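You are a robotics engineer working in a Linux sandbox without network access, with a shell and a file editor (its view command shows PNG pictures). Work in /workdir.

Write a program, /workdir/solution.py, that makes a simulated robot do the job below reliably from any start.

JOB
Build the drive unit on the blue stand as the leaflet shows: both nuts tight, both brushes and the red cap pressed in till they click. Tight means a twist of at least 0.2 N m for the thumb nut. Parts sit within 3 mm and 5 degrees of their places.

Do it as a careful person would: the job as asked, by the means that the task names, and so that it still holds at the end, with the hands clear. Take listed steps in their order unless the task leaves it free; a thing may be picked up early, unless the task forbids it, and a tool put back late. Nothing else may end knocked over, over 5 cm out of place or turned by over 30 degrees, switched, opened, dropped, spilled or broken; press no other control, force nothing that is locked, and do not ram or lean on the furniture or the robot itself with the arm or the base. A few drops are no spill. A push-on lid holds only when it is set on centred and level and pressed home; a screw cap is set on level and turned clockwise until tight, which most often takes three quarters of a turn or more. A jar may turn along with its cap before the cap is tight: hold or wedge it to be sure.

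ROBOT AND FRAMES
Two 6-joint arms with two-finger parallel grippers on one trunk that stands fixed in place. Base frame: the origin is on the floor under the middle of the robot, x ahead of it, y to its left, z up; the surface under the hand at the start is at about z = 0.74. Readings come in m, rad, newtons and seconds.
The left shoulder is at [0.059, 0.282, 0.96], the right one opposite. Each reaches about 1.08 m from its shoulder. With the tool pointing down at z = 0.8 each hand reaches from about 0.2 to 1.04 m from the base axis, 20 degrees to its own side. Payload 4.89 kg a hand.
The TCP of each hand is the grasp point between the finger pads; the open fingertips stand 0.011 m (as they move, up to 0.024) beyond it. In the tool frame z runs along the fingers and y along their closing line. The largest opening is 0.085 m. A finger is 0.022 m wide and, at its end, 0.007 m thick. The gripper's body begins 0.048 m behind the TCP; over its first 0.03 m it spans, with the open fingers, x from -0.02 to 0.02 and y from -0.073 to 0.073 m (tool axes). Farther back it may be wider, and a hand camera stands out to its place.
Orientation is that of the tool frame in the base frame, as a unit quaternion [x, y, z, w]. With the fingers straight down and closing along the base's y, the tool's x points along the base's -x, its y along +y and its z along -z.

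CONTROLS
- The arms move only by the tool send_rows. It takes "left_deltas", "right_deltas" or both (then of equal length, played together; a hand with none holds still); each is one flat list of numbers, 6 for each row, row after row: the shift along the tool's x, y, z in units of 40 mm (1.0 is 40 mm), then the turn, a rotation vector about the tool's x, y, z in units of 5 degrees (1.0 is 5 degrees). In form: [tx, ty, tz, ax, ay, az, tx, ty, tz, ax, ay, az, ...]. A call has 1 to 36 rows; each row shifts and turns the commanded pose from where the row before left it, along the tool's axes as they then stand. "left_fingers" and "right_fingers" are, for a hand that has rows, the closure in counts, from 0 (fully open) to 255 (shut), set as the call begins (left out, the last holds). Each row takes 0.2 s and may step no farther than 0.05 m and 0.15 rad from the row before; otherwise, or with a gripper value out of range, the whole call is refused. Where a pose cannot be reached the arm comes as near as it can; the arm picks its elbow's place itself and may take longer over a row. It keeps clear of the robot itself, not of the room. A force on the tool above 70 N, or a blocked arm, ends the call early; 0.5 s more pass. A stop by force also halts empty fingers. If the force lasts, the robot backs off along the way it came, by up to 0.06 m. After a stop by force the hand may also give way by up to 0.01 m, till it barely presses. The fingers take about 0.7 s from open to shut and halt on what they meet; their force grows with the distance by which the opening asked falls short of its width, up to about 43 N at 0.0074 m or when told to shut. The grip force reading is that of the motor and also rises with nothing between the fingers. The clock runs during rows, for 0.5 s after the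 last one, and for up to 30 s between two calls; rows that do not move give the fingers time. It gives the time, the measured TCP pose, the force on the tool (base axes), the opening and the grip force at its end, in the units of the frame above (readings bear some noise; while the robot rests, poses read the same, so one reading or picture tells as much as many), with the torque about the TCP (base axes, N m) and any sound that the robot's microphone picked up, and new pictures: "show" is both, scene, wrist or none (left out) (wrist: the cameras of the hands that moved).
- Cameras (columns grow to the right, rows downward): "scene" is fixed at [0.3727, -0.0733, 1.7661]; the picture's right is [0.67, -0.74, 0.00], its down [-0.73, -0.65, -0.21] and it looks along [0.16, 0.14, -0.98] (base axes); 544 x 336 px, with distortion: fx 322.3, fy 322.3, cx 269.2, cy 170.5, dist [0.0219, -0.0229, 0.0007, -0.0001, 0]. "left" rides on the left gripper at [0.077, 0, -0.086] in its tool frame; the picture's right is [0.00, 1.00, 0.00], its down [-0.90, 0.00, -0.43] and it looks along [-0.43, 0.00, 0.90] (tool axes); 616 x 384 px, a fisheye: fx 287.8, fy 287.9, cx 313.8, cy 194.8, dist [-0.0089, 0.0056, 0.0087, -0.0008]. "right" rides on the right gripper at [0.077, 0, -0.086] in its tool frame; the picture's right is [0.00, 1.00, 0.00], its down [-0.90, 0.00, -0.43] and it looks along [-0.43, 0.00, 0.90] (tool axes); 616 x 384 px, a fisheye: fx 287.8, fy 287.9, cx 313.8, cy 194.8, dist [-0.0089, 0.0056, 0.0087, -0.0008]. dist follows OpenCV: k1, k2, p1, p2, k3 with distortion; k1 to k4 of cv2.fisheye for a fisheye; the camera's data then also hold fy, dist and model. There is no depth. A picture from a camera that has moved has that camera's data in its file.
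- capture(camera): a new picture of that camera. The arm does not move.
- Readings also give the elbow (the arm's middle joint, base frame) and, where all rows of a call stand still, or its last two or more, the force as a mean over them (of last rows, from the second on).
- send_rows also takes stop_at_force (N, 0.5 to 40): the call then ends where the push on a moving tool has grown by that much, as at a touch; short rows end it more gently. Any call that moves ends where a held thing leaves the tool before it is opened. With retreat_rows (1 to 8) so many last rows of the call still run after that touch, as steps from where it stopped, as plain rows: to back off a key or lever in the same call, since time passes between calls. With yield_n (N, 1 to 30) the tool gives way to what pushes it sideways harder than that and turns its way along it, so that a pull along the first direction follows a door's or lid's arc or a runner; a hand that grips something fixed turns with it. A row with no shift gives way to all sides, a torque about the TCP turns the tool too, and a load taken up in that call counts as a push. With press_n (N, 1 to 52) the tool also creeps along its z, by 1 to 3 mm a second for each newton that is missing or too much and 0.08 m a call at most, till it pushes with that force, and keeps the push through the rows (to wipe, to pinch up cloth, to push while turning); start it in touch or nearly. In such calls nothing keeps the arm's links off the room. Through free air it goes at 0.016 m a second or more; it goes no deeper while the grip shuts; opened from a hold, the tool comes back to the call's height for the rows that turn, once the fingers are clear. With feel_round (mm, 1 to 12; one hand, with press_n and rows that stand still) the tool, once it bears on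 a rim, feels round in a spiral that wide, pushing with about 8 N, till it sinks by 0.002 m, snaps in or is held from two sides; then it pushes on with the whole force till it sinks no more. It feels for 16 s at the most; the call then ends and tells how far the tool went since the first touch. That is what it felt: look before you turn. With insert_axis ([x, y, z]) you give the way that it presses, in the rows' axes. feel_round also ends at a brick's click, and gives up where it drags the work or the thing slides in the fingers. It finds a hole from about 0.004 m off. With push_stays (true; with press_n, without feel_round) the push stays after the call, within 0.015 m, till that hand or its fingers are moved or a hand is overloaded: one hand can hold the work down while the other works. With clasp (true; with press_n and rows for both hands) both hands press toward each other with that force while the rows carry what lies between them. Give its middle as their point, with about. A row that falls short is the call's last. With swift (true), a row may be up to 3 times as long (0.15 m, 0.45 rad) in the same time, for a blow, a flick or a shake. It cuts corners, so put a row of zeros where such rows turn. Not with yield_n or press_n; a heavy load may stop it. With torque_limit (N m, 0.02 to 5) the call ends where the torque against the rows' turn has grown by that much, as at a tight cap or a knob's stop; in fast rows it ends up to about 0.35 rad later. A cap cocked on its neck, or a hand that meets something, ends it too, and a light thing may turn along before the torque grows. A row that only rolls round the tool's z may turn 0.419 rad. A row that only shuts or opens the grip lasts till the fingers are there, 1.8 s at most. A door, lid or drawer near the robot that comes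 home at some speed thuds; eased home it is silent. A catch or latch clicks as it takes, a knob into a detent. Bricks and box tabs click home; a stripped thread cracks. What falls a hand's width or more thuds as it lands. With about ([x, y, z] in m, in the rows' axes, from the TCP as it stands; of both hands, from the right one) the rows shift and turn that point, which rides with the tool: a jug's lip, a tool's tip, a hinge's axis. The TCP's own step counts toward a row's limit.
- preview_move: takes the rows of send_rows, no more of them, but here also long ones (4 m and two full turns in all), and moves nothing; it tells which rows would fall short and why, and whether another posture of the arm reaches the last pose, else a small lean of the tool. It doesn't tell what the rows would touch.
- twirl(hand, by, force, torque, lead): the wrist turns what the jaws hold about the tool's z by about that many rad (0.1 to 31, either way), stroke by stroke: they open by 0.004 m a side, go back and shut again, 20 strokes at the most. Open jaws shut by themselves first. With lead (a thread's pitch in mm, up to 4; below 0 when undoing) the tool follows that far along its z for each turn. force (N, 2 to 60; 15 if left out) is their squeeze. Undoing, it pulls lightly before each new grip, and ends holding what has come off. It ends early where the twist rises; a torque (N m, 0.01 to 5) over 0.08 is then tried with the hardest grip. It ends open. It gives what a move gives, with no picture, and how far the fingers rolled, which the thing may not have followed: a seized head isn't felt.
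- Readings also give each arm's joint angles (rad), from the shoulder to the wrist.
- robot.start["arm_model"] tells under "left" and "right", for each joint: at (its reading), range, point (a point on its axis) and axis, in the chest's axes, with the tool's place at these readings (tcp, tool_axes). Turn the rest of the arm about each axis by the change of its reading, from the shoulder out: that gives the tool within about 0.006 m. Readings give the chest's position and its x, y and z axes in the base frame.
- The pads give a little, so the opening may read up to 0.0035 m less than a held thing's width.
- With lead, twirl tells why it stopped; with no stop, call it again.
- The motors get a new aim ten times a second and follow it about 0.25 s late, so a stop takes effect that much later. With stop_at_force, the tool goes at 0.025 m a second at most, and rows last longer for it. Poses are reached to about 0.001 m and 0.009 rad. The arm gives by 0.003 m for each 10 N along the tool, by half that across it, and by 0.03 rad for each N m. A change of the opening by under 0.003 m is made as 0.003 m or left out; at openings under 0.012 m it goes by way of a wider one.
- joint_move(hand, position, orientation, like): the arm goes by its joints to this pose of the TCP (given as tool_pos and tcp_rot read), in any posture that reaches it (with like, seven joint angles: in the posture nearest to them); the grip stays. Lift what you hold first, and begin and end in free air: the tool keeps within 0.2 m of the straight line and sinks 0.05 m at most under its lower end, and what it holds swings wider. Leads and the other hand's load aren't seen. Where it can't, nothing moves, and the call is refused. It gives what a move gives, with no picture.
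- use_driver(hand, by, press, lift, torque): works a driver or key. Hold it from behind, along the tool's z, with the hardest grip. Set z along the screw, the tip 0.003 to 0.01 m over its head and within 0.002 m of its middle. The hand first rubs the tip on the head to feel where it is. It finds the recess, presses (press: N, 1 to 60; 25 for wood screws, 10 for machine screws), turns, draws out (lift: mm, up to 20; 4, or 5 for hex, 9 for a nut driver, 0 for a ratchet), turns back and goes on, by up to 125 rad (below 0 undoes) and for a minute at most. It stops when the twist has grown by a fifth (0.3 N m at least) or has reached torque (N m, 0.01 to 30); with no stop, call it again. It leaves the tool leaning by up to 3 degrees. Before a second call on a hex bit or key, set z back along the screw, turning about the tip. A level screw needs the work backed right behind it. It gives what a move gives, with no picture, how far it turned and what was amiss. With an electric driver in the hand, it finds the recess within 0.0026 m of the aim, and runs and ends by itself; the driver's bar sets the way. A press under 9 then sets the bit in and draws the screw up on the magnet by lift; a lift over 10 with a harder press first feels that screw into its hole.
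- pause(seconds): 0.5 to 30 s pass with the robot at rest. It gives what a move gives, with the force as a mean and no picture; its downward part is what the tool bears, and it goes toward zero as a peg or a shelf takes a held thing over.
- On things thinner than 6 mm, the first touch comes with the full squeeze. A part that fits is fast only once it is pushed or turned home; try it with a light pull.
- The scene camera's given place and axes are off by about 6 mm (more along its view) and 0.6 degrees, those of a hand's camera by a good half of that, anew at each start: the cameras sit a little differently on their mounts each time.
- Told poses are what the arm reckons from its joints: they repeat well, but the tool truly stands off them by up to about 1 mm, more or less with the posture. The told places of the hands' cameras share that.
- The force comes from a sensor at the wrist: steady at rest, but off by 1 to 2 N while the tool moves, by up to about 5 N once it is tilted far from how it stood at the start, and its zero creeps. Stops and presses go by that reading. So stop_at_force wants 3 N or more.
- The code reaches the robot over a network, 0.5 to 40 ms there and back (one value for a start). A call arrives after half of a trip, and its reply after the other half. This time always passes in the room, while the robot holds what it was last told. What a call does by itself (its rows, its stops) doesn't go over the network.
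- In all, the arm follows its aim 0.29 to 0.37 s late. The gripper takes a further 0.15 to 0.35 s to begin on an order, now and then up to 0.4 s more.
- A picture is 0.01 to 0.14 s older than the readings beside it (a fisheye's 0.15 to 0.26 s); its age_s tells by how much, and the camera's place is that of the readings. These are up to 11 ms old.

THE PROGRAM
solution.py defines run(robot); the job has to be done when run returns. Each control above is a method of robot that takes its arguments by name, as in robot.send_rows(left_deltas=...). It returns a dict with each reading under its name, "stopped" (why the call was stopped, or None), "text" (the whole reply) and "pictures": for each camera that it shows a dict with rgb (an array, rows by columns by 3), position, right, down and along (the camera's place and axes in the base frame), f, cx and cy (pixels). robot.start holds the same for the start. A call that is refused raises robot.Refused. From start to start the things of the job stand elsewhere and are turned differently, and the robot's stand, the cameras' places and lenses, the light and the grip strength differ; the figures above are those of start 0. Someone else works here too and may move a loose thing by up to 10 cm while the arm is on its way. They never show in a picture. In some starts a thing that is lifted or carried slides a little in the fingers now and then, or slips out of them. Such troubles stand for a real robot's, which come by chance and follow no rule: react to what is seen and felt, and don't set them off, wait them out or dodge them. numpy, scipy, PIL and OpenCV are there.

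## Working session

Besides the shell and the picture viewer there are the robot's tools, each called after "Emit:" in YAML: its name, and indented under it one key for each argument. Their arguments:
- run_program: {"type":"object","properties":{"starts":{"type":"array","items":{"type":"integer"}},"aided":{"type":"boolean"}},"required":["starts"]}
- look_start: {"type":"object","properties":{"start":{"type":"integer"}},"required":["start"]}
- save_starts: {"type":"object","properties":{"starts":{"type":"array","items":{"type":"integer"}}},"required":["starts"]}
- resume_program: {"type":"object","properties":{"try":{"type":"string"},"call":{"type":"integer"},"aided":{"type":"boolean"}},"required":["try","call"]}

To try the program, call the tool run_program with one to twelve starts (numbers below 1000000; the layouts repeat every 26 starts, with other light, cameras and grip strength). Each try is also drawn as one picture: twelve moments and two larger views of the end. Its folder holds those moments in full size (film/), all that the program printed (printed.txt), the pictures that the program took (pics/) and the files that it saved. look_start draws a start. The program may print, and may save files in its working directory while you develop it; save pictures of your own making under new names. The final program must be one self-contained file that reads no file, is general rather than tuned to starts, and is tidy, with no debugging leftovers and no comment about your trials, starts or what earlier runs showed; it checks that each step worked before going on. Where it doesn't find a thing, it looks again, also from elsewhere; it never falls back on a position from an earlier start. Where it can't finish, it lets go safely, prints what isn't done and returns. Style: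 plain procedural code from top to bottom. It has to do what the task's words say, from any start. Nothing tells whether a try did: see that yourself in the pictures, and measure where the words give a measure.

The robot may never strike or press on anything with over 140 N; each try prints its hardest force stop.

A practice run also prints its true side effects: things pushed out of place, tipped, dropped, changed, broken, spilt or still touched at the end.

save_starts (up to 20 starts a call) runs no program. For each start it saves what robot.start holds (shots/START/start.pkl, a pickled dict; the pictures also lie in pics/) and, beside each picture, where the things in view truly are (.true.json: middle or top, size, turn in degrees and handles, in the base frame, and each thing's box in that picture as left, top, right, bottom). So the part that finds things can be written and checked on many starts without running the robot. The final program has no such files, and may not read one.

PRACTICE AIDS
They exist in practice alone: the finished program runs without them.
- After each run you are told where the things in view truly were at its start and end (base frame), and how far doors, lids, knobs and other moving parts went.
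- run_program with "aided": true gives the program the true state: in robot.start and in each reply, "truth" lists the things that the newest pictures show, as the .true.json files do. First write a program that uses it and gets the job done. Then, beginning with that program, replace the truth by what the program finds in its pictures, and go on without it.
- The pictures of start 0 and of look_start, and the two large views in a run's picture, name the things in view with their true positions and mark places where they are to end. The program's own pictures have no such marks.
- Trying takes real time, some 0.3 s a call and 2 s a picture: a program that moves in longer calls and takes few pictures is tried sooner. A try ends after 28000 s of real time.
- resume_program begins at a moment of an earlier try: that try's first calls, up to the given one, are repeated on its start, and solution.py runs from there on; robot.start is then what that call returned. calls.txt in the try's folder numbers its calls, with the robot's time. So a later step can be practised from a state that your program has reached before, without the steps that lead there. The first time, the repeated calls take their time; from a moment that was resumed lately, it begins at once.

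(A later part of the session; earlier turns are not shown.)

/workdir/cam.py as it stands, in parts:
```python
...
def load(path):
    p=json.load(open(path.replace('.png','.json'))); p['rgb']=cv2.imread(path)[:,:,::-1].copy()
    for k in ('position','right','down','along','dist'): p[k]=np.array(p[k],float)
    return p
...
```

```bash
cd /workdir; cat src/80_pick.py src/90_run.py; cat harness.py body.py
```

```text
# ---------------------------------------------------------------- picking up

def straight(start, goal, step):
    count = int(norm(goal[:3, 3] - start[:3, 3]) / step + norm(turn_of(inverse(start) @ goal)) / 4) + 1
    return [between(start, goal, share) for share in np.linspace(0, 1, count + 1)[1:]]


def feel_to(cell, hand, goal, step, force):
    """Goes straight to a goal unless it touches something on the way. Tells whether it did."""
    return send(cell, hand, straight(hand.aim, goal, step) + [goal], stop_at_force=force)


def neighbours(cell, thing, distance=120):
    return [other for other in things_near(cell.things, middle_of(thing), distance)
            if other is not thing and other.state != "held" and other.kind != "board"]


def search_round(cell, kind, place):
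    """Looks for a part round the place where it was last known to be."""
    middle = np.r_[place[:2], BENCH]
    hand = nearer_hand(cell, middle)
    views = [look_from(cell, hand, viewpoint(middle + (ahead, aside, 0), 270, 0, off_axis=0))
             for ahead, aside in ((-100, -70), (30, -70), (30, 70), (-100, 70))]
    low = np.maximum(0, (middle[:2] - 250 - cell.area.places[0, 0]) // CELL).astype(int)
    window = np.s_[low[0]:low[0] + 250, low[1]:low[1] + 250]
    places = cell.area.places[window]
    volume = colour_volume(views, places[0, 0], places[-1, -1] + CELL / 2)
    allowed = cell.area.allowed[window] & (norm(places - middle[:2]) < 170) & worth_searching(cell, places)
    found = [thing for thing in find_things(volume, views, [kind], cell.things, allowed, True) if thing.score > 0.58]
    note("search", kind, [(middle_of(t).round(), round(t.score, 2), round(angle_between(t.pose[:3, 2], Z))) for t in found])
    cell.things += found
    return found


def look_closely(cell, plan, leeway=1.0):
    """Looks at the thing from above and from just before the grasp. Tells whether the plan still holds."""
    hand, thing = plan.hand, plan.thing
    known = [other for other in cell.things if other is not thing]
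    over = viewpoint(middle_of(thing), 180, yaw_and_lean(plan.pick)[0])
    views = [look_from(cell, hand, over @ shift(70 * side * Y), plan.grip.width + GAP) for side in BOTH]
    seen = seen_again(thing, views, known)
    if seen.score > 0.45 and near_alike(seen, thing, leeway) and not neighbours_nudged(cell, plan, views):
        travel(cell, hand, plan.pick @ shift(-28 * Z))
        views.append(look(cell, hand))
        seen = examine(thing.kind, [seen.pose], views, known)
    last = likeness(thing.kind, seen.pose, views[-1:], neighbours(cell, thing))
    note("closely", middle_of(seen) - middle_of(thing), seen.score, last, keep=(thing.kind, views[-1], seen.pose))
    if seen.score < 0.5 or last < 0.3:
        cell.things.remove(thing)
        cell.mirages.append(middle_of(thing))
        search_round(cell, thing.kind, middle_of(thing))
        return False
    holds = near_alike(seen, thing, leeway) and len(views) > 2
    plan.pick = seen.pose @ inverse(thing.pose) @ plan.pick
    thing.pose, thing.score = seen.pose, seen.score
    return holds


def near_alike(seen, thing, leeway):
    """Turns what was seen to the most like of its equal poses, and tells whether it then agrees with the thing."""
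    seen.pose = max(alike(seen.kind, seen.pose, True), key=lambda pose: np.sum(pose[:3, :3] * thing.pose[:3, :3]))
    if seen.kind not in FLANGED:
        seen.pose = frame(seen.pose[:3, 3], seen.pose[:3, 2], (seen if seen.kind == "fan" else thing).pose[:3, 1])
    return norm(middle_of(seen) - middle_of(thing)) < 2.5 * leeway and norm(turn_of(seen.pose @ inverse(thing.pose))) < 5 * leeway


def centred(grip, pads):
    """A grip as it is once the pads have closed on the part and squared it."""
    axis = grip[:3, 2]
    return shift(-pads[1] * Y) @ turn(swing_to(axis, axis * (1, 0, 1)), pads) @ grip


def pick_up(cell, plan):
    hand, thing, grip, cell.plan = plan.hand, plan.thing, plan.grip, plan
    settle(cell, hand, plan.pick @ shift(-22 * Z), back=-plan.pick[:3, 2])
    if feel_to(cell, hand, plan.pick, 5, 6) and norm(hand.pose[:3, 3] - plan.pick[:3, 3]) > 2:
        raise snagged(cell, plan)
    if grip.grazing:
        feel_to(cell, hand, shift(-3.5 * Z) @ plan.pick, 1, 3.5)
    set_fingers(cell, hand, 0)
    note("grasp", hand=hand)
    if abs(hand.opening - grip.width) > 2.5:
        set_fingers(cell, hand, max(hand.opening, grip.width) + GAP)
        raise Setback(f"the fingers missed the {thing.kind}")
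    miss, cell.snags = inverse(hand.pose) @ plan.pick, NO_POINTS
    hand.held, hand.grip, thing.state = thing, centred(miss @ grip.pose, apply(miss, grip.pads)), "held"
    move(cell, hand, drawn_in(hand, shift((130 if grip.droop else 25) * Z) @ hand.aim), step=10)
    if grip.droop:
        hand.grip = seen_grip(cell, plan, [look(cell, hand)])[0]


def seen_grip(cell, plan, views, height_known=False):
    """How the held part sits in the tool's frame, how far it has moved there, and whether it shows clearly."""
    kind, grip, tool = plan.thing.kind, plan.hand.grip, views[0].tool
    shape, pads = SHAPES[kind], apply(tool, plan.grip.pads)
    others, axes = neighbours_of_hand(cell, plan.hand), frame(pads, Z, tool[:3, 1])[:3, :3]
    slips, slack = likely_slips(plan, tool, height_known)
    poses = [fit(kind, slip @ tool @ grip, views, others, (6, 4, 3, 2, 1.5), (*slack, 0.7, 5, 3), axes, apply(slip, pads))
             for slip in slips]
    if not height_known:
        poses.append(fit(kind, tool @ grip, views, others, (3, 2, 1.5), (0.2, 0.4, 0.02, 0.1, 0.1, 0.3), axes, pads))
    moves = [norm(apply(pose, shape.corners) - apply(tool @ grip, shape.corners)).max() for pose in poses]
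    scores = [likeness(kind, pose, views, others) - 0.05 * np.clip(moved - 1, 0, 1) for pose, moved in zip(poses, moves)]
    scores[-1] += 0.02
    best = np.argmax(scores)
    note("inhand", apply(inverse(tool) @ poses[best], shape.middle) - apply(grip, shape.middle), turn_of(inverse(tool) @ poses[best] @ inverse(grip)), best - len(poses), scores[best], scores[-1], keep=(kind, views[-1], poses[best]))
    return (inverse(tool) @ poses[best], moves[best], True) if scores[best] > 0.27 else (grip, 0, False)


def check_grip(cell, plan, in_the_open=True, height_known=False):
    """Looks how the part sits in the hand, and takes a second picture if it seems to have moved or may have drooped."""
    hand, here = plan.hand, plan.hand.aim
    hand.view = look(cell, hand)
    grip, moved, clear = seen_grip(cell, plan, [hand.view], height_known)
    doubtful = moved > 2 or not clear
    if plan.grip.droop and (in_the_open or doubtful):
        grip, moved, _ = seen_grip(cell, plan, [hand.view] + views_from_the_side(cell, hand))
    elif in_the_open and doubtful:
        grip, moved, _ = seen_grip(cell, plan, [hand.view] * clear + [view_against_other_ground(cell, hand)])
        cross_over(cell, hand, shift(moved * Z) @ here)
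    hand.grip, plan.thing.pose = grip, hand.view.tool @ grip
    sight_pins(cell, hand.view)
    return moved


def neighbours_of_hand(cell, hand):
    return [thing for thing in things_near(cell.things, hand.pose[:3, 3], 120) if thing.state == "fixed"]


def sight_pins(cell, view):
    """Notes how far the ends of the rods and of the shaft stand off their places, where a picture shows them."""
    for pin in cell.pins:
        others = [thing for thing in cell.things if thing.state != "loose" and thing.kind != pin.owner]
        rim = apply(pin.pose, np.column_stack([circle(12, corners=8), np.zeros(8)])) + pin.off
        if (any(thing.kind == pin.owner and thing.state == "fixed" for thing in cell.things) and in_sight(view, rim, others).all()
                and angle_between(view.pose[:3, 3] - pin.pose[:3, 3], Z) < 50 and norm(view.pose[:3, 3] - pin.pose[:3, 3]) < 230):
            starts = [pin.off, np.zeros(3)] + [0.7 * pin.play * heading(way) for way in range(0, 360, 60)]
            poses = [fit(pin.kind, shift(start) @ pin.pose, [view], others, (3, 2, 1.5), (1, 1, 0.01, 0.01, 0.01, 0.01)) for start in starts]
            scores = [edge_match(pin.kind, pose, [view], others) for pose in poses]
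            off = poses[np.argmax(scores)][:3, 3] - pin.pose[:3, 3]
            note("pin", pin.kind, off[:2], max(scores), keep=(pin.kind, view, poses[np.argmax(scores)]))
            if max(scores) > 0.5 and norm(off) < pin.play + 1:
                pin.off = off


def seen_again(thing, views, known):
    """The thing as new pictures show it, if it has at most rolled a little or fallen over."""
    shape = SHAPES[thing.kind]
    seen = examine(thing.kind, [thing.pose], views, known)
    if seen.score < 0.8:
        distances = (4, 8.5, 14, 20) if shape.radius > 35 and seen.score < 0.6 else (4, 8.5)
        moves = [distance * heading(way + 4 * distance) for distance in distances for way in range(0, 360, 45)]
        seen = examine(thing.kind, [seen.pose] + [shift(way) @ thing.pose for way in moves], views, known)
    if seen.score < 0.8 and shape.radius < 17:
        ways = [way for ways in resting_ways([0, 90, 180], step=30) for way in ways]
        poses = [shift(middle_of(seen)) @ way @ shift(-shape.middle) for way in ways]
        seen = examine(thing.kind, [seen.pose] + poses, views, known)
    return seen


def likely_slips(plan, tool, height_known):
    """Ways in which the held part may have moved between the pads, and the slack to fit it with.

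    The camera can't tell a slide down from a shift aside. A slide is taken as the likelier, unless a touch rules it out.
    """
    kind, axis, pads = plan.thing.kind, plan.hand.grip[:3, 2], apply(tool, plan.grip.pads)
    if plan.grip.droop:
        swings = np.degrees(np.arctan2(axis[0], -axis[2])) - np.sign(plan.grip.pitch) * np.arange(16, 90, 4)
        return [shift(tool[:3, :3] @ slide) @ turn(swing * tool[:3, 1], pads)
                for swing in (0, *swings) for slide in (0 * X, -5 * X, 5 * X, 4 * Z)], (4, 0.4, 4)
    turns = [swing * Y for swing in (0, -5, 5, -11, 11, -18, 18)]
    turns += [(0, swing, spin) for swing in (-2, 2) for spin in (-10, -5, 5, 10) if kind in FLANGED]
    aside = 3 * unit(np.cross(tool[:3, 1], Z))
    slides = [aside, -aside] if height_known else [3 * Z, -3 * Z, -6 * Z, -10 * Z]
    slack = (2, 0.4, 0.05) if height_known else (0.6, 0.4, 1) if kind in LARGE else (0.15, 0.4, 0.6)
    return [turn(tool[:3, :3] @ way, pads) for way in turns] + [shift(slide) for slide in slides], slack


def worth_searching(cell, places):
    """False where a part has twice seemed to be and a close look has shown none."""
    return sum((norm(places - mirage[:2]) < 10 for mirage in cell.mirages), np.zeros(places.shape[:2])) < 2


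def neighbours_nudged(cell, plan, views):
    """Notes anew where the things beside the grasp are, if any has been nudged, and tells whether so."""
    nudged = False
    for other in things_near(neighbours(cell, plan.thing), plan.pick[:3, 3], 30):
        known = [thing for thing in cell.things if thing is not other]
        score = likeness(other.kind, other.pose, views, neighbours(cell, other)) if other.state == "loose" else 1
        if score < 0.55:
            seen = seen_again(other, views, known)
            note("neighbour", other.kind, score, seen.score, middle_of(seen) - middle_of(other))
            if seen.score > max(0.55, score + 0.16):
                other.pose, nudged = seen.pose, True
    return nudged


def snagged(cell, plan):
    """Where the fingers are stopped a second time, something is taken to lie under their tips."""
    hand = plan.hand
    tips = apply(hand.pose, [(x, side * (hand.opening / 2 + 3), tip_reach(hand.opening)) for x in (-8, 0, 8) for side in BOTH])
    if norm(cell.last_stop - hand.pose[:3, 3]) < 20:
        cell.snags = np.vstack([cell.snags, tips])
    cell.last_stop = hand.pose[:3, 3]
    send(cell, hand, straight(hand.aim, plan.pick @ shift(-22 * Z), 8))
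    return Setback(f"the fingers met something on their way to the {plan.thing.kind}")


def views_from_the_side(cell, hand):
    """A picture of the held part by the other hand's camera, if that hand has room to come near."""
    other, middle = hand.other, apply(hand.pose @ hand.grip, SHAPES[hand.held.kind].middle)
    for yaw in sorted(hand.side * np.arange(15, 150, 15), key=lambda yaw: -abs(heading(yaw) @ hand.pose[:3, 1])):
        tool = above(cell, other, viewpoint(middle, 300, yaw, 30 * np.cross(heading(yaw), Z), off_axis=33))
        if within_reach(other, tool) and min(room_between(other, pose) for pose in line(other, other.aim, tool)) > 45:
            cross_over(cell, other, tool, 85, BENCH + 180)
            view = look(cell, other)
            view.tool, view.fingers = hand.view.tool, np.stack(hand_boxes(hand.opening), 1)
            park(cell, other)
            return [view]
    return []


def view_against_other_ground(cell, hand):
    """A picture of the held part from a little aside, posed as if the hand had stayed where it is."""
    cross_over(cell, hand, above(cell, hand, drawn_in(hand, shift((-30, 65 * hand.side, 10)) @ hand.aim)))
    view = look(cell, hand)
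    view.tool, view.pose = hand.view.tool, hand.view.pose
    return view


# ---------------------------------------------------------------- the job

def attempt(cell, action, *arguments, retries=4):
    """Tells whether an action went through. After a setback, the hands are got empty and clear."""
    try:
        action(cell, *arguments)
        return True
    except (Setback, cell.robot.Refused) as setback:
        print("Setback:", setback)
    if retries:
        attempt(cell, recover, retries=retries - 1)
    return False


def insist(cell, task, action, *arguments):
    if not any(attempt(cell, action, *arguments) for _ in range(3)):
        raise Setback(f"could not {task}")


def clear_the_stand(cell):
    for thing in list(cell.things):
        for _ in range(4):
            if thing in cell.things and hemmed_in(cell, thing):
                plan = next_move(cell, thing, bench_seat(cell, thing, resting_tilts(thing.kind)[0]))
                note("CLEAR", plan.thing.kind)
                if look_closely(cell, plan):
                    pick_up(cell, plan)
                    set_down(cell, plan)


def do_step(cell, step):
    waiting = list(step)
    while waiting:
        seat = min(waiting, key=lambda seat: (not seat.part, seat.tries // 2))
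        if seat.part:
            waiting.remove(seat)
            if seat.kind == "nut":
                insist(cell, "tighten a nut", screw_down, seat)
        elif seat.tries < 8:
            seat.tries += 1
            attempt(cell, fill, seat)
            checkpoint(cell, seat)
        else:
            raise Setback(f"could not fit the {seat.kind}")
    if step[0].kind == "brush":
        insist(cell, "press the brushes in", press_brushes, step)
    if step[0].kind == "cap":
        insist(cell, "press the cap on", press_cap, step[0])


def withdraw(cell):
    for hand in sorted(cell.hands, key=lambda hand: -hand.aim[2, 3]):
        park(cell, hand)


def run(robot):
    build_shapes()
    cell = make_cell(robot)
    try:
        find_stand(cell)
        survey(cell)
        cell.steps = leaflet_steps(cell)
        attempt(cell, clear_the_stand)
        for step in cell.steps:
            do_step(cell, step)
        print("The drive unit is built.")
    except Setback as setback:
        print(f"Not finished: {setback}. Not fitted:", [seat.kind for step in cell.steps for seat in step if not seat.part])
    attempt(cell, withdraw)


# ---- dev harness (not part of the final program)
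import pickle, json, os, time
np.set_printoptions(precision=2,suppress=True,linewidth=200)
NAME={'end shield':'shield','field stack':'field','motor armature':'armature','brush bracket':'bracket','ball bearing':'bearing','thick washer':'washer','shaft collar':'collar','cooling fan':'fan','belt pulley':'pulley','thumb nut':'nut','carbon brush':'brush'}
def kind_of(n): return NAME.get(n,'cap' if 'cap' in n else 'brush' if 'brush' in n else n)
def pack(v):
    d=dict(v.__dict__);d['image']=np.clip(d['image']+.5,0,255).astype(np.uint8);d['colours']=None;return d
class Spy:
    def __init__(s,robot,n=0): s.r=robot;s.start=robot.start;s.Refused=robot.Refused;s.n=n;s.truth=robot.start.get('truth')
    def __getattr__(s,name):
        def f(**k):
            s.n+=1;r=getattr(s.r,name)(**k)
            if r.get('truth'): s.truth=r['truth']
            return r
        return f
class _P(pickle.Pickler):
    def persistent_id(s,o): return 'R' if o is Record else None
class _U(pickle.Unpickler):
    def persistent_load(s,i): return Record
def save_state(cell,tag):
    r=cell.robot;cell.robot=None;cell.n=r.n
    with open(f'state_{r.n}.pkl','wb') as f: _P(f).dump(cell)
    cell.robot=r;print(f'== state {r.n}: {tag}',flush=True)
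def load_state(robot,path):
    cell=_U(open(path,'rb')).load()
    for k,v in dict(snags=NO_POINTS,last_stop=np.zeros(3),mirages=[]).items(): cell.__dict__.setdefault(k,v)
    if robot is not None: cell.robot=Spy(robot,cell.n)
    CELLS.append(cell)
    return cell
def true_of(cell,kind,near):
    T=[t for t in cell.robot.truth or [] if kind_of(t['name'])==kind]
    if not T: return None
    t=min(T,key=lambda t:norm(np.array(t['centre'])*1000-near));return np.array(t['centre'])*1000,t['tilt'],t['yaw']
def show(cell):
    print('; '.join(f"{t.kind} {middle_of(t).round().astype(int)} t{angle_between(t.pose[:3,2],Z):.0f} s{getattr(t,'score',1):.2f}" for t in cell.things))
VV=[];CELLS=[]
def note(tag,*a,hand=None,keep=None):
    s=' '.join(f'{x:.2f}' if isinstance(x,float) else str(x) for x in a)
    if hand is not None:
        r=CELLS[-1].reply;snd=[l[:150] for l in r['text'].split('\n') if not l.startswith(('left_','right_','chest','clock')) and 'joints allow' not in l]
        snd=[l[:18]+' FORCE' if 'as much as was asked' in l and 'force' in l else l for l in snd]
        s+=f" F{hand.force.round(1)} Tz{hand.torque[2]:.2f} o{hand.opening:.1f} {snd or ''}"
    if keep:
        s+=f' #{len(VV)}';VV.append(0)
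        with open('VV.pkl','ab') as f: pickle.dump((keep[0],tag,pack(keep[1]),keep[2]),f)
    print('  ',tag,s,flush=True)
def offs(plan):
    d=(plan.hand.pose@plan.hand.grip)[:3,3]-plan.target[:3,3];return d
def checkpoint(cell,seat):
    t=seat and seat.part and true_of(cell,seat.kind,middle_of(seat.part))
    take_readings(cell,cell.robot.pause(seconds=.5));save_state(cell,f"{seat and seat.kind} {t and (t[0]-middle_of(seat.part),t[1]) or ''} {time.time()-T0:.0f}s cpu{time.process_time():.0f} clock{cell.reply['clock']:.0f}")
T0=time.time()
def txt(r): return [l[:260] for l in r['text'].split('\n') if not l.startswith(('left_','right_','chest')) and 'joints allow' not in l]
def renew_steps(cell):
    old=cell.steps;offs_=[p.off for p in cell.pins];cell.steps=leaflet_steps(cell)
    for a,b in zip(sum(old,[]),sum(cell.steps,[])):
        b.part=a.part
        if cell.plan and cell.plan.seat is a: cell.plan.seat=b
START=int((os.getcwd().split('start')+['0'])[1] or 0) if 'start' in os.getcwd() else -1
def torque_log(cell,hand,place,yaw): pass
_mc=make_cell
def make_cell(robot):
    cell=_mc(Spy(robot));CELLS.append(cell);return cell
```

```bash
cd /workdir; cat src/85_fit.py src/87_fasten.py
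```

```text
# ---------------------------------------------------------------- putting parts in place

def way_left(plan):
    return ((plan.hand.pose @ plan.hand.grip)[:3, 3] - plan.target[:3, 3]) @ plan.seat.out


def tool_before(plan, distance):
    """The tool's pose with the part so far before its seat. It starts on its pin and then draws that into line."""
    seat = plan.seat
    aside = seat.pin.off * np.clip((distance - seat.entry + 40) / 25, 0, 1) if seat.pin else 0
    return shift(distance * seat.out + aside) @ plan.target @ inverse(plan.hand.grip)


def advance(cell, plan, entry, end, force=4.5):
    """Pushes the part toward its seat, slowly where it is likely to touch. Tells whether it did."""
    distances = [way_left(plan)]
    while distances[-1] > end:
        slow = entry - 4 < distances[-1] < entry + 6 or distances[-1] < end + 10
        distances.append(max(end, distances[-1] - (2 if slow else 5)))
    poses = [tool_before(plan, distance) for distance in distances[1:] + [end]]
    touched = send(cell, plan.hand, poses, stop_at_force=force)
    still_held(cell, plan)
    return touched


def still_held(cell, plan):
    if "left the tool" in (cell.reply["stopped"] or "") or plan.hand.opening < plan.grip.width - 4:
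        raise Setback(f"the {plan.thing.kind} slipped out of the fingers")


def bring(cell, plan):
    """Carries the part to above its seat, and looks till it's sure how the part sits in the hand."""
    hand, seat = plan.hand, plan.seat
    for _ in range(4):
        if not plan_setting(cell, plan):
            break
        travel(cell, hand, above(cell, hand, tool_before(plan, seat.entry + (28 if seat.pin else 10))))
        still_held(cell, plan)
        if check_grip(cell, plan) < 4 and plan_setting(cell, plan):
            return
    raise Setback(f"the {seat.kind} sits badly in the fingers")


def insert(cell, plan):
    """Leads the part as far into its seat as the fingers can go. Tells whether it was felt to arrive."""
    hand, seat = plan.hand, plan.seat
    home = plan.drop + 0.8 if plan.drop > 3 else {"shield": 2.5, "armature": 4.8}.get(seat.kind, 3.8)
    end = 2 if seat.kind == "brush" else plan.drop - 1.5 if plan.drop else -5
    touches, deepest = 0, np.inf
    while touches < 6:
        touched = advance(cell, plan, min(seat.entry, deepest), end)
        note("advanced", offs(plan), plan.drop, hand=hand)
        if not touched or way_left(plan) <= home:
            return touched and abs(way_left(plan)) < 2.5
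        touches = 1 if way_left(plan) < deepest - 4 else touches + 1
        deepest = min(deepest, way_left(plan))
        if seat.kind == "brush" and touches == 3:
            back_out(cell, plan)
            bring(cell, plan)
            approach(cell, plan)
        elif seat.kind == "brush" or touches == 4:
            wiggle(cell, plan, 1 + 0.4 * touches)
        elif touches in (2, 5):
            send(cell, hand, 3 * [hand.aim], press_n=8, feel_round=touches + 1, insert_axis=list(-seat.out @ hand.aim[:3, :3]))
            note("felt", offs(plan), hand=hand)
            still_held(cell, plan)
            if way_left(plan) <= home:
                return abs(way_left(plan)) < 2.5
            aim_again(cell, plan)
        else:
            aim_again(cell, plan)
    raise Setback(f"the {seat.kind} would not go in")


def let_go(cell, plan, pose):
    set_fingers(cell, plan.hand, plan.grip.width + GAP)
    plan.hand.held, plan.thing.pose, plan.thing.state = None, pose, "loose"
    rise(cell, plan.hand, 25)


def set_down(cell, plan):
    """Lowers the held part onto its place on the bench."""
    hand = plan.hand
    if plan_setting(cell, plan):
        travel(cell, hand, above(cell, hand, tool_before(plan, 10)))
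        check_grip(cell, plan, in_the_open=False)
    if not plan_setting(cell, plan):
        raise Setback(f"the {plan.thing.kind} can't be set down as it is held")
    travel(cell, hand, tool_before(plan, 10))
    advance(cell, plan, 0, -4, 7 if plan.thing.kind in LARGE else 4.5)
    note("down", offs(plan), hand=plan.hand)
    cell.set_aside.append(plan.thing)
    let_go(cell, plan, plan.target)


def fetch(cell, seat):
    """Gets a part for the seat into a hand, after whatever it takes to make that possible."""
    surveys = 0
    for number in range(14):
        parts = [thing for thing in cell.things if thing.kind == seat.kind and thing.state == "loose"]
        if parts:
            plan = next_move(cell, min(parts, key=lambda part: (len(lying_on(cell, part)), -part.score)), seat)
            note("PLAN", plan.thing.kind, plan.hand.name, plan.grip.pitch, plan.grip.width, np.array(plan.costs), plan.seat is seat)
            if look_closely(cell, plan, 1 + 0.3 * (number % 4)):
                pick_up(cell, plan)
                if plan.seat is seat:
                    return plan
                set_down(cell, plan)
        elif not surveys:
            surveys += 1
            survey(cell, True)
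    raise Setback(f"no {seat.kind} could be taken up")


def fill(cell, seat):
    """Fetches a part, fits it, and makes sure by touch or by sight that it sits in its seat."""
    plan = fetch(cell, seat)
    bring(cell, plan)
    approach(cell, plan)
    for _ in range(3):
        arrived = insert(cell, plan) or seat.kind in PUSH_FITS
        let_go(cell, plan, plan.target)
        count_as_fitted(plan)
        view = look(cell, plan.hand)
        sight_pins(cell, view)
        height = not arrived and stuck_height(cell, plan, [view]) and stuck_height(cell, plan, views_of_seat(cell, plan))
        seat.part = None
        if not (height and take_again(cell, plan, height)):
            count_as_fitted(plan)
            return
    raise Setback(f"the {seat.kind} sticks short of its seat")


def recover(cell):
    """Gets both hands empty and clear again after a setback."""
    plan = cell.plan
    take_readings(cell, cell.robot.pause(seconds=1))
    if plan and plan.hand.held:
        (empty_hand if abs(plan.hand.opening - plan.grip.width) < 4 else account_for)(cell, plan)
    for hand in cell.hands:
        rise(cell, hand)


def back_out(cell, plan):
    hand, seat = plan.hand, plan.seat
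    if over_its_seat(plan, 8) and way_left(plan) < seat.entry + 5:
        move(cell, hand, shift((seat.entry + 5 - way_left(plan)) * seat.out) @ hand.aim, step=5)
    rise(cell, hand)


def wiggle(cell, plan, radius):
    """Leans the part lightly on the rim that it has met, and circles so that it can slip in."""
    depth = way_left(plan)
    poses = [shift(plan.target[:3, :3] @ heading(50 * k) * radius * np.sin(np.pi * k / 24)) @ tool_before(plan, depth - 1 - k / 12)
             for k in range(1, 25)]
    send(cell, plan.hand, poses)


def aim_by_bracket(cell, plan):
    """The unit has some play on the stand, so a brush is aimed at where its holder is seen."""
    bracket = next(thing for thing in cell.things if thing.kind == "bracket")
    others = [thing for thing in cell.things if thing.state != "loose" and thing is not bracket]
    seen = fit("bracket", bracket.pose, [plan.hand.view], others, slack=(1, 1, 0.01, 0.01, 0.01, 2))
    plan.target = seen @ inverse(bracket.pose) @ plan.target


def put_back(cell, plan):
    """Lowers the held part to where it was taken from."""
    travel(cell, plan.hand, above(cell, plan.hand, plan.pick))
    feel_to(cell, plan.hand, plan.pick, 5, 8 if plan.thing.kind in LARGE else 4.5)
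    let_go(cell, plan, plan.pick @ plan.grip.pose)


def unit_so_far(cell, *but):
    return [thing for thing in cell.things if thing.state == "fixed" and thing not in but]


def views_of_seat(cell, plan):
    middle = apply(plan.target, SHAPES[plan.seat.kind].middle)
    return [look_from(cell, plan.hand, viewpoint(middle, 190, 0, (28 * side, 0, 0))) for side in BOTH]


def seen_in_seat(cell, plan, views, height=0, slack=(0.6, 0.6, 0.4, 0.01, 0.01, 1)):
    """How well the pictures bear out the part at about that height over its seat, and the height that they show."""
    kind, others = plan.seat.kind, unit_so_far(cell, plan.thing)
    pose = fit(kind, shift(height * plan.seat.out) @ plan.target, views, others, slack=slack)
    return likeness(kind, pose, views, others), (pose - plan.target)[:3, 3] @ plan.seat.out


def stuck_height(cell, plan, views):
    """How far short of its seat the pictures clearly show a part that was left to slide, or 0."""
    fits = [seen_in_seat(cell, plan, views, height, (0.6, 0.6, 2, 4, 4, 1)) for height in np.arange(4, plan.drop + 6, 3)]
    score, height = max([found for found in fits if found[1] > 3], default=(0, 0))
    note("stuck?", score, height, *seen_in_seat(cell, plan, views), keep=(plan.seat.kind, views[0], plan.target))
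    return height if score > max(0.45, seen_in_seat(cell, plan, views)[0] + 0.12) else 0


def count_as_fitted(plan):
    plan.seat.part, plan.thing.pose, plan.thing.state = plan.thing, plan.target, "fixed"


def take_again(cell, plan, height):
    """Grips a part that is stuck short of its seat. Tells whether the fingers found it there."""
    hand = plan.hand
    hand.grip = plan.grip.pose
    travel(cell, hand, above(cell, hand, tool_before(plan, height)), plan.grip.width + GAP)
    feel_to(cell, hand, tool_before(plan, max(height, plan.drop)), 5, 5)
    set_fingers(cell, hand, plan.grip.width - 5)
    if hand.opening < plan.grip.width - 2.5:
        let_go(cell, plan, plan.target)
        return False
    set_fingers(cell, hand, 0)
    hand.held, hand.grip, plan.thing.state = plan.thing, inverse(hand.pose) @ shift(height * Z) @ plan.target, "held"
    return True


def over_its_seat(plan, within):
    aside = np.cross((plan.hand.pose @ plan.hand.grip)[:3, 3] - plan.target[:3, 3], plan.seat.out)
    return plan.seat.entry > 0 and norm(aside) < within


def account_for(cell, plan):
    """Finds out where a part has gone that left the fingers: into its seat, or onto the bench."""
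    hand, thing = plan.hand, plan.thing
    place = apply(hand.pose @ hand.grip, SHAPES[thing.kind].middle)
    over, guided = over_its_seat(plan, 12), over_its_seat(plan, 4) and way_left(plan) < plan.seat.entry - 5
    let_go(cell, plan, plan.target if over else plan.pick @ plan.grip.pose)
    score = seen_in_seat(cell, plan, views_of_seat(cell, plan))[0] + 0.14 * (thing.kind == "bearing") if over else 0
    note("account", place, over, guided, score)
    cell.things.remove(thing)
    if score > 0.58 or not search_round(cell, thing.kind, place) and (guided or score > 0.38):
        cell.things.append(thing)
        count_as_fitted(plan)


def empty_hand(cell, plan):
    back_out(cell, plan)
    for tilt in resting_tilts(plan.thing.kind) if plan.seat.entry else ():
        plan.seat = bench_seat(cell, plan.thing, tilt)
        if plan_setting(cell, plan):
            set_down(cell, plan)
            return
    put_back(cell, plan)


def approach(cell, plan):
    """Takes the part to just before the way into its seat."""
    hand, seat = plan.hand, plan.seat
    if seat.kind == "brush":
        aim_by_bracket(cell, plan)
    near = tool_before(plan, seat.entry + 9)
    if norm(turn_of(near @ inverse(hand.aim))) > 8 or norm(near[:3, 3] - hand.aim[:3, 3]) > 30:
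        travel(cell, hand, above(cell, hand, near))
        if feel_to(cell, hand, near, 5, 5):
            raise Setback(f"the {seat.kind} met something on its way")
        if seat.kind in LARGE:
            check_grip(cell, plan, in_the_open=False)
    settle(cell, hand, tool_before(plan, seat.entry + 3), back=seat.out)
    note("before", offs(plan))


def aim_again(cell, plan):
    """After a touch, looks how the part sits in the hand now, and lines it up a little way back."""
    hand, seat = plan.hand, plan.seat
    on_the_rim = seat.pin and seat.kind not in LARGE and -3.5 < way_left(plan) - seat.entry < 6
    if on_the_rim:
        hand.grip = shift((seat.entry - 0.5 - way_left(plan)) * seat.out @ hand.pose[:3, :3]) @ hand.grip
    if check_grip(cell, plan, in_the_open=False, height_known=on_the_rim) > 8:
        raise Setback(f"the {seat.kind} has turned in the fingers")
    settle(cell, hand, tool_before(plan, way_left(plan) + 2.5), back=seat.out)


# ---------------------------------------------------------------- screwing and pressing

STROKE = 95


def roll(cell, hand, goal, opening, **options):
    """Sets the fingers, then turns the tool about its own axis."""
    count = int(norm(turn_of(inverse(hand.aim) @ goal)) / 23.95) + 2
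    stopped = send(cell, hand, [between(hand.aim, goal, share) for share in np.linspace(0, 1, count)], opening, **options)
    if opening:
        correct_aim(hand)
    return stopped


def turn_by_the_rim(cell, hand, seat, yaw):
    """Turns a nut clockwise in strokes that keep the knuckles off the shaft. Tells whether it got tight."""
    def tool(angle):
        return tool_pose(seat.part.pose[:3, 3] + (tip_reach(25) + 3) * Z, yaw + angle)

    travel(cell, hand, above(cell, hand, tool(0)), 35)
    if feel_to(cell, hand, tool(0), 5, 5):
        raise Setback("the fingers met something on their way to the nut")
    stiff_strokes, last_stroke = 0, max(28, seat.strokes + 8)
    while not roll(cell, hand, tool(STROKE / 2), 35) and stiff_strokes < 3 and (stiff_strokes or seat.strokes < last_stroke):
        seat.strokes += 1
        seat.part.pose = shift(-min(THREAD, PITCH * seat.strokes * STROKE / 360) * Z) @ seat.poses[0]
        stopped = roll(cell, hand, tool(-STROKE / 2), 0, torque_limit=twist_wanted(seat))
        stiff_strokes = stiff_strokes + 1 if "torque" in (stopped or "") else 0
        if stopped or seat.strokes > 20 or seat.strokes % 10 == 1: note("stroke", seat.strokes, yaw_and_lean(hand.pose)[0] - yaw, hand=hand)
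        if abs(hand.opening - 25) > 2:
            set_fingers(cell, hand, 35)
            raise Setback("the fingers missed the nut")
    rise(cell, hand, 25)
    return stiff_strokes == 3


def turn_by_the_top(cell, hand, seat, yaw):
    """Where the pads slip on a nut's rim, the fingertips pressed on its top give more twist. Tells whether it got tight."""
    start = tool_pose(seat.part.pose[:3, 3] + (SHAPES["nut"].high[2] + tip_reach(17) + 5) * Z, yaw + 40)
    stiff_strokes = 0
    for _ in range(5):
        settle(cell, hand, start, 17)
        feel_to(cell, hand, shift(-9 * Z) @ start, 2, 5)
        poses = [turn(-angle * Z, hand.aim[:3, 3]) @ hand.aim for angle in 6 * [0] + [16, 32, 48, 64, 80]]
        stiff_strokes += "torque" in (send(cell, hand, poses, press_n=48, torque_limit=twist_wanted(seat)) or "")
        note("pressturn", yaw_and_lean(hand.pose)[0] - yaw, hand.pose[:3, 3] - start[:3, 3], hand=hand)
        send(cell, hand, straight(hand.aim, at_least(hand.aim, start[2, 3] + 6), 4))
        if stiff_strokes == 2:
            break
    rise(cell, hand, 25)
    return stiff_strokes == 2


def twist_wanted(seat):
    """A good deal more than it takes to count as tight, or just over that once the fingers have failed to give more."""
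    return 0.26 if seat.strokes <= 32 else 0.21


def screw_down(cell, seat):
    hand, toward = hand_at_the_unit(cell), (cell.stand.pose - seat.poses[0])[:3, 3]
    yaw = np.degrees(np.arctan(toward[1] / toward[0]))
    if not (turn_by_the_rim(cell, hand, seat, yaw) or turn_by_the_top(cell, hand, seat, yaw)):
        raise Setback("the nut did not get tight")


def clicks(cell):
    sounds = "".join(line for line in cell.reply["text"].splitlines() if line.startswith("heard"))
    return sounds.count("snap") + sounds.count("click")


def push_from_both_sides(cell, goals):
    rows = {hand.name + "_deltas": rows_between([hand.aim, goal, goal]) for hand, goal in zip(cell.hands, goals)}
    take_readings(cell, cell.robot.send_rows(**rows))
    for hand, goal in zip(cell.hands, goals):
        hand.aim = hand.pose if cell.reply["stopped"] else goal


def press_brushes(cell, seats):
    """Presses both brushes home at once with shut fingers, so that each hand holds the unit against the other."""
    seats = sorted(seats, key=lambda seat: -seat.out[1])
    homes = [frame(apply(seat.poses[0], SHAPES["brush"].high * Z), -Z - seat.out, np.cross(Z, seat.out))
             @ shift((-11, 0, -tip_reach(0))) for seat in seats]
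    for hand in sorted(cell.hands, key=lambda hand: abs(hand.aim[1, 3] - cell.stand.pose[1, 3])):
        number = cell.hands.index(hand)
        cross_over(cell, hand, shift(25 * seats[number].out) @ homes[number], 0, BENCH + 180)
        settle(cell, hand, shift(7 * seats[number].out) @ homes[number], back=seats[number].out)
    rest, pushes, heard = [hand.force for hand in cell.hands], [0, 0], 0
    for distance in np.arange(5.8, -14, -1.2):
        push_from_both_sides(cell, [shift(distance * seat.out - 0.07 * push * Z) @ home
                                    for seat, home, push in zip(seats, homes, pushes)])
        pushes = [(hand.force - force) @ seat.out for hand, force, seat in zip(cell.hands, rest, seats)]
        proud = sum((hand.pose - home)[:3, 3] @ seat.out for hand, home, seat in zip(cell.hands, homes, seats))
        heard += clicks(cell)
        note("press", distance, np.array(pushes), proud, np.array([(h.pose - o)[2, 3] for h, o in zip(cell.hands, homes)]), hand=cell.hands[0])
        if max(pushes) > (17 if heard > 1 else 32) or abs(pushes[0] - pushes[1]) > 14 or cell.reply["stopped"]:
            break
    for distance in (2, 25):
        push_from_both_sides(cell, [shift(distance * seat.out) @ home for seat, home in zip(seats, homes)])
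    if heard < 2 and not (min(pushes) > 26 and proud < 0.3):
        raise Setback("the brushes did not click home")


def press_cap(cell, seat):
    hand = hand_at_the_unit(cell)
    home = tool_pose(apply(seat.poses[0], (SHAPES["cap"].high[2] + tip_reach(0)) * Z))
    travel(cell, hand, shift(20 * Z) @ home)
    set_fingers(cell, hand, 0)
    rest = hand.force[2]
    feel_to(cell, hand, shift(-4 * Z) @ home, 2, 5)
    heard = clicks(cell)
    for distance in np.arange(hand.aim[2, 3] - home[2, 3] - 1.5, -18, -1.5):
        send(cell, hand, 2 * [shift(distance * Z) @ home])
        note("press", distance, hand.pose[:3, 3] - home[:3, 3], hand=hand)
        heard += clicks(cell)
        if hand.force[2] - rest > (15 if heard else 30):
            break
    firm, proud = hand.force[2] - rest > 28, hand.pose[2, 3] - home[2, 3]
    rise(cell, hand, 40)
    if not heard and not (firm and abs(proud) < 2.5):
        raise Setback("the cap did not click home")


def hand_at_the_unit(cell):
    return min(cell.hands, key=lambda hand: norm(hand.aim[:3, 3] - cell.stand.pose[:3, 3]))
```

```bash
cd /workdir; sh blk.sh 029_start116 cap 200 | head -60; cat ed.py; cat rep.sh blk.sh
```

```text
 PLAN cap right 0 17 [1.14 0.21 1.51] True
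 closely [ 1.31 -0.15 -2.36] 0.83 0.73 #112
 PLAN cap right -120 17 [1.61 2.07 1.22] False
 closely [-0.69 0.27 -0. ] 0.74 0.51 #113
 grasp F[-1.7 1.6 -1.2] Tz0.21 o16.8 
 inhand [-1.15 0.39 -2.04] [-0.66 2.73 -1.18] -5 0.52 0.11 #114
Setback: the cap can't be set down as it is held
== state 676: cap 2943s cpu195 clock1326
 PLAN cap right -120 17 [1.61 2.08 1.22] False
 closely [-0.15 0.69 0. ] 0.78 0.83 #115
 PLAN cap right 0 17 [1.38 0. 1.51] True
 closely [0.72 0.82 0. ] 0.81 0.86 #116
 grasp F[-0.7 -0.4 -0.1] Tz0.02 o16.8 
 inhand [-0.06 0.48 -0. ] [ 0. 0. -0.] -1 0.84 0.84 #117
 before [ 0.36 1.17 11.49]
 advanced [0.26 1.42 0.5 ] 0.00 F[-0.3 -0.5 0.2] Tz0.02 o16.8 [F]
== state 698: cap 3020s cpu204 clock1364
import re
def sub(f,a,b,n=1):
    f=f if isinstance(f,str) and ('/' in f or f.endswith('.py')) else __import__('glob').glob(f'/workdir/src/{f}_*')[0]
    s=open(f).read();assert a in s,(f,a);open(f,'w').write(s.replace(a,b) if n==0 else s.replace(a,b,n))
def put(f,code):
    "replace (or append) the top-level functions in code"
    f=f if isinstance(f,str) and ('/' in f or f.endswith('.py')) else __import__('glob').glob(f'/workdir/src/{f}_*')[0]
    s=open(f).read()
    for block in re.split(r'\n\n\n(?=def |@)',code.strip()):
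        name=re.search(r'def (\w+)\(',block).group(1)
        m=re.search(r'^(@[^\n]*\n)?def '+name+r'\(.*?(?=\n\n\n|\n*\Z)',s,re.S|re.M)
        s=s[:m.start()]+block+s[m.end():] if m else s.rstrip('\n')+'\n\n\n'+block+'\n\n\n'
    open(f,'w').write(s)
def cut(f,name):
    f=__import__('glob').glob(f'/workdir/src/{f}_*')[0];s=open(f).read()
    m=re.search(r'^(@[^\n]*\n)?def '+name+r'\(.*?(\n\n\n|\Z)',s,re.S|re.M);open(f,'w').write(s[:m.start()]+s[m.end():])
# rep.sh RUN : condensed report
for d in /workdir/runs/$1_start*; do echo "--- $d"; grep -E "${2:-Setback|search|account|Not fin|built|CLEAR|False|Trace|Error|felt|wiggled}" $d/printed.txt | sed 's/; the commanded pose is now the measured one//; s/np.float64//g; s/array//g' | cut -c1-${3:-150}; done
# blk.sh DIR KIND : log blocks of a kind
grep -v '^   pin \|SEAT' /workdir/runs/$1/printed.txt | awk -v k="PLAN $2" 'index($0,k){p=1} p{print} /== state/{p=0}' | sed "s/; the commanded pose is now the measured one//; s/np.float64//g; s/array//g; s/'stopped in row [0-9]* *(* FORCE'/F/; s/the [a-z]* tool went since the first touch://; s/  */ /g" | cut -c1-${3:-130}
```

```bash
cd /workdir; cat vv.py; python3 vv.py runs/029_start116 112 113 115 116
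```

```text
from dims import *
import sys
build_shapes();VV=load_vv(sys.argv[1]);sel=sys.argv[2:]
ims=[]
for n,(k,tag,v,p) in enumerate(VV):
    if sel and not any(s in (k,tag,str(n),k+':'+tag) for s in sel): continue
    im=draw(unpack(v),[(k,p)],size=400,margin=22);cv2.putText(im,f'{n} {k} {tag}',(3,14),0,.5,(0,255,255),1);ims.append(im)
grid(ims,'view/a.png',cols=min(4,len(ims)) if len(ims)!=6 else 3)
```

View /workdir/view/a.png

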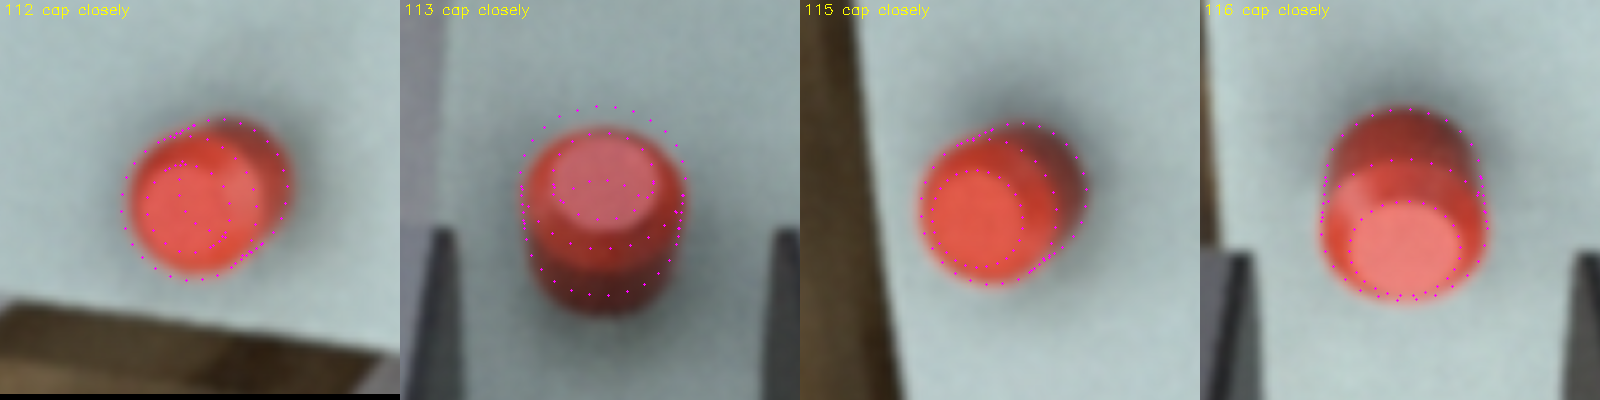

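```bash
cd /workdir; python3 - <<'E'
import glob,json
n=0
for f in glob.glob('shots/*/**/*.true.json',recursive=True):
    try: T=json.load(open(f))
    except: continue
    T=T if isinstance(T,list) else T.get('things',T)
    for t in T:
        if isinstance(t,dict) and 'cap' in t.get('name',''):
            print(f,t);n+=1
    if n>5: break
print(n)
E
cat dims.py | head -80; grep -h "closely" runs/029_start*/printed.txt | wc -l; for s in 45 107 113; do sh blk.sh 029_start$s cap 200; done
```

```text
0
from dev import *
import json
PAR=json.load(open('/workdir/par.json')) if os.path.exists('/workdir/par.json') else {}
def solids(kind,P):
    return kit_solids(lambda k,d:P.get(k,d))[kind]
DEF={}
kit_solids(lambda k,d:DEF.setdefault(k,d))
def shape_jac(kind,keys):
    sp=4.0 if kind=='stand' else 2.0
    b=SHAPES[kind]=make_shape(solids(kind,PAR),sp)
    feat=lambda s:np.c_[s.points,6*s.faces[0],6*s.faces[1]]
    D=[]
    for k in keys:
        s=make_shape(solids(kind,{**PAR,k:PAR.get(k,DEF[k])+0.05}),sp)
        _,j=cKDTree(feat(s)).query(feat(b));d=s.points[j]-b.points
        d-=b.tangents*np.sum(d*b.tangents,1,keepdims=True);d[norm(d)>0.11]=0;D.append(d/0.05)
    return b,np.array(D)
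def save(): json.dump({k:round(float(v),2) for k,v in PAR.items()},open('/workdir/par.json','w'))
def all_shapes():
    for k in kit_solids(lambda k,d:d): SHAPES[k]=make_shape(solids(k,PAR),4.0 if k in FIXTURES+('stand',) else 2.0)
np.set_printoptions(precision=2,suppress=True,linewidth=200)
def unpack(d):
    v=Record(**{"fingers":None,**d});v.image=v.image.astype(np.float32);return v
def close_sets():
    I=[]
    for i in (7,15,20,2):
        for t,V,TT in pickle.load(open(f'/workdir/runs/010_start{i}/D.pkl','rb'))['parts']:
            I.append((i,NAME.get(t['name'],t['name']),t,V))
    return I
def truth_poses(kind,t):
    c=np.array(t['centre'])*1000;m=SHAPES[kind].middle
    if t['tilt']<3: return [shift(c)@turn(t['yaw']*Z)@shift(-m)]
    if t['tilt']>170: return [shift(c)@turn(180*X)@shift(-m)]
    if kind=='armature': return [shift(c)@turn((t['yaw']+a)*Z)@turn(t['tilt']*X)@shift(-m) for a in range(0,360,3)]
    return [shift(c)@turn(t['tilt']*heading(a))@turn(t['yaw']*Z)@shift(-m) for a in range(0,360,15)]
def fit_dims(kind,keys,I,rounds=5):
    "I: list of [pose,views,slack]"
    for it in range(rounds):
        sh,D=shape_jac(kind,keys);n=len(keys);H=np.eye(n)*3;g=np.zeros(n);reach=(4,3,2.5,2,2,2,2,2)[it]
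        for ins in I:
            s,W,slack=ins;s=ins[0]=fit(kind,s,W,slack=slack,reaches=(reach,));A=[];M=[];C=[]
            for view in W:
                ch=visible_edges(sh,s,view,most=600)
                if not len(ch): continue
                rows,mi,cl=edge_equations(sh,s,view,ch,reach,apply(s,sh.middle))
                A.append(np.c_[np.einsum('kij,ij->ik',D[:,ch]@s[:3,:3].T,rows[:,:3]),rows]);M.append(mi);C.append(cl/(1+(mi/(0.6*reach))**2)**2)
            A,M,C=map(np.concatenate,(A,M,C));N=(A.T*C)@A;r=(A.T*C)@M
            K=N[:n,n:]@np.linalg.inv(N[n:,n:]+np.diag(4/np.square(slack)));H+=N[:n,:n]-K@N[n:,:n];g+=r[:n]-K@r[n:]
        d=np.linalg.solve(H,g)
        for k,x in zip(keys,d): PAR[k]=PAR.get(k,DEF[k])+1.3*x
    print(kind,{k:round(float(PAR[k]),1) for k in keys},[round(edge_match(kind,s,W),2) for s,W,_ in I])
def instances(kind):
    I=[]
    for i,k,t,V in close_sets():
        if k!=kind: continue
        W=[unpack(v) for v in V];p=max(truth_poses(k,t),key=lambda p:edge_match(k,p,W[:2]))
        slack=FREE
        if t['tilt']<3 and abs(t['foot_top_z'][0]-0.74)<0.001: p[2,3]=740;slack=FLAT
        I.append([fit(k,p,W,slack=slack),W,slack])
    return I
def survey(i):
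    M,T,D=pickle.load(open('/workdir/cache.pkl','rb'))[i];V=raw_views(i,M)[:24]
    for v,d in zip(V,D): v.pose=shift(d)@v.pose
    return V,T
exec(open('/workdir/harness.py').read())
def offline_survey(d):
    cell=load_state(None,sorted(glob.glob(d+'/state_*.pkl'),key=lambda s:int(s.split('_')[-1][:-4]))[0]);V=[unpack(v) for v in pickle.load(open(d+'/V.pkl','rb'))]
    cell.things=[cell.stand];core.survey_views=lambda c:V;keep={};nc=core.note_clutter;core.LOG.clear()
    def spy(cell,volume,*a): keep['v']=volume;nc(cell,volume,*a)
    core.note_clutter=spy;core.survey(cell);core.note_clutter=nc
    return cell,V,keep['v']
def map_image(cell,vol):
    im=np.einsum('kij,kc->ijc',vol.cells[:9,0]/255,COL)*(0.45+0.55*cell.area.allowed[...,None])
    im=cv2.resize(im.astype(np.uint8),None,fx=2,fy=2)
    for p in cell.clutter:
        q=(p[:2]-vol.places[0,0]).astype(int)
        if 0<=q[0]<im.shape[0] and 0<=q[1]<im.shape[1]: im[q[0],q[1]]=(255,255,0)
    for t in cell.things:
        q=(middle_of(t)[:2]-vol.places[0,0]).astype(int);cv2.circle(im,(int(q[1]),int(q[0])),4,(255,0,255),-1)
    return im[::-1,::-1]
101
 PLAN cap right 0 17 [1.38 0. 1.51] True
 closely [ 0.27 -0.1 0. ] 0.91 0.87 #112
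 grasp F[ 0.3 -0.8 -0.4] Tz0.00 o16.8 
 inhand [-0.01 0.21 -0.69] [ 0.08 -1.25 -0.01] -9 0.84 0.78 #113
 before [ 0.6 0.33 11.3 ]
 advanced [0.85 0.99 1.5 ] 0.00 F[ 0.2 -1. 0.6] Tz0.00 o16.8 [F]
== state 657: cap 3226s cpu188 clock1339
 PLAN cap right 0 17 [1.38 0. 1.51] True
 closely [0.13 0.54 0. ] 0.87 0.82 #102
 grasp F[-0.2 0.4 0.6] Tz0.01 o16.8 
 inhand [-0.05 0.11 -0.62] [ 0.04 -0.08 -0.02] -11 0.83 0.74 #103
 before [ 0.08 -0.44 11.51]
 advanced [ 0.69 -0.4 1.11] 0.00 F[-0.5 0.1 1.4] Tz0.01 o16.8 [F]
== state 641: cap 2809s cpu213 clock1272
 PLAN cap right 0 17 [1.14 0.64 1.51] True
 closely [0.35 0.28 0. ] 0.59 0.01 #107
 search cap [(([ 510., -235., 756.]), (0.83), 0)]
 PLAN cap right 0 17 [1.14 0.01 1.51] True
 closely [0.39 0.42 0. ] 0.85 0.82 #108
 grasp F[-0.2 -0.9 0.1] Tz0.03 o16.6 
 inhand [-0.04 0.22 -0.52] [ 0.1 -0.06 0.08] -11 0.86 0.83 #109
 before [ 0.1 0.87 12.42]
 advanced [0.8 0.67 1.02] 0.00 F[ 0. -0.1 2.1] Tz0.01 o16.6 [F]
== state 771: cap 3128s cpu187 clock1459
```

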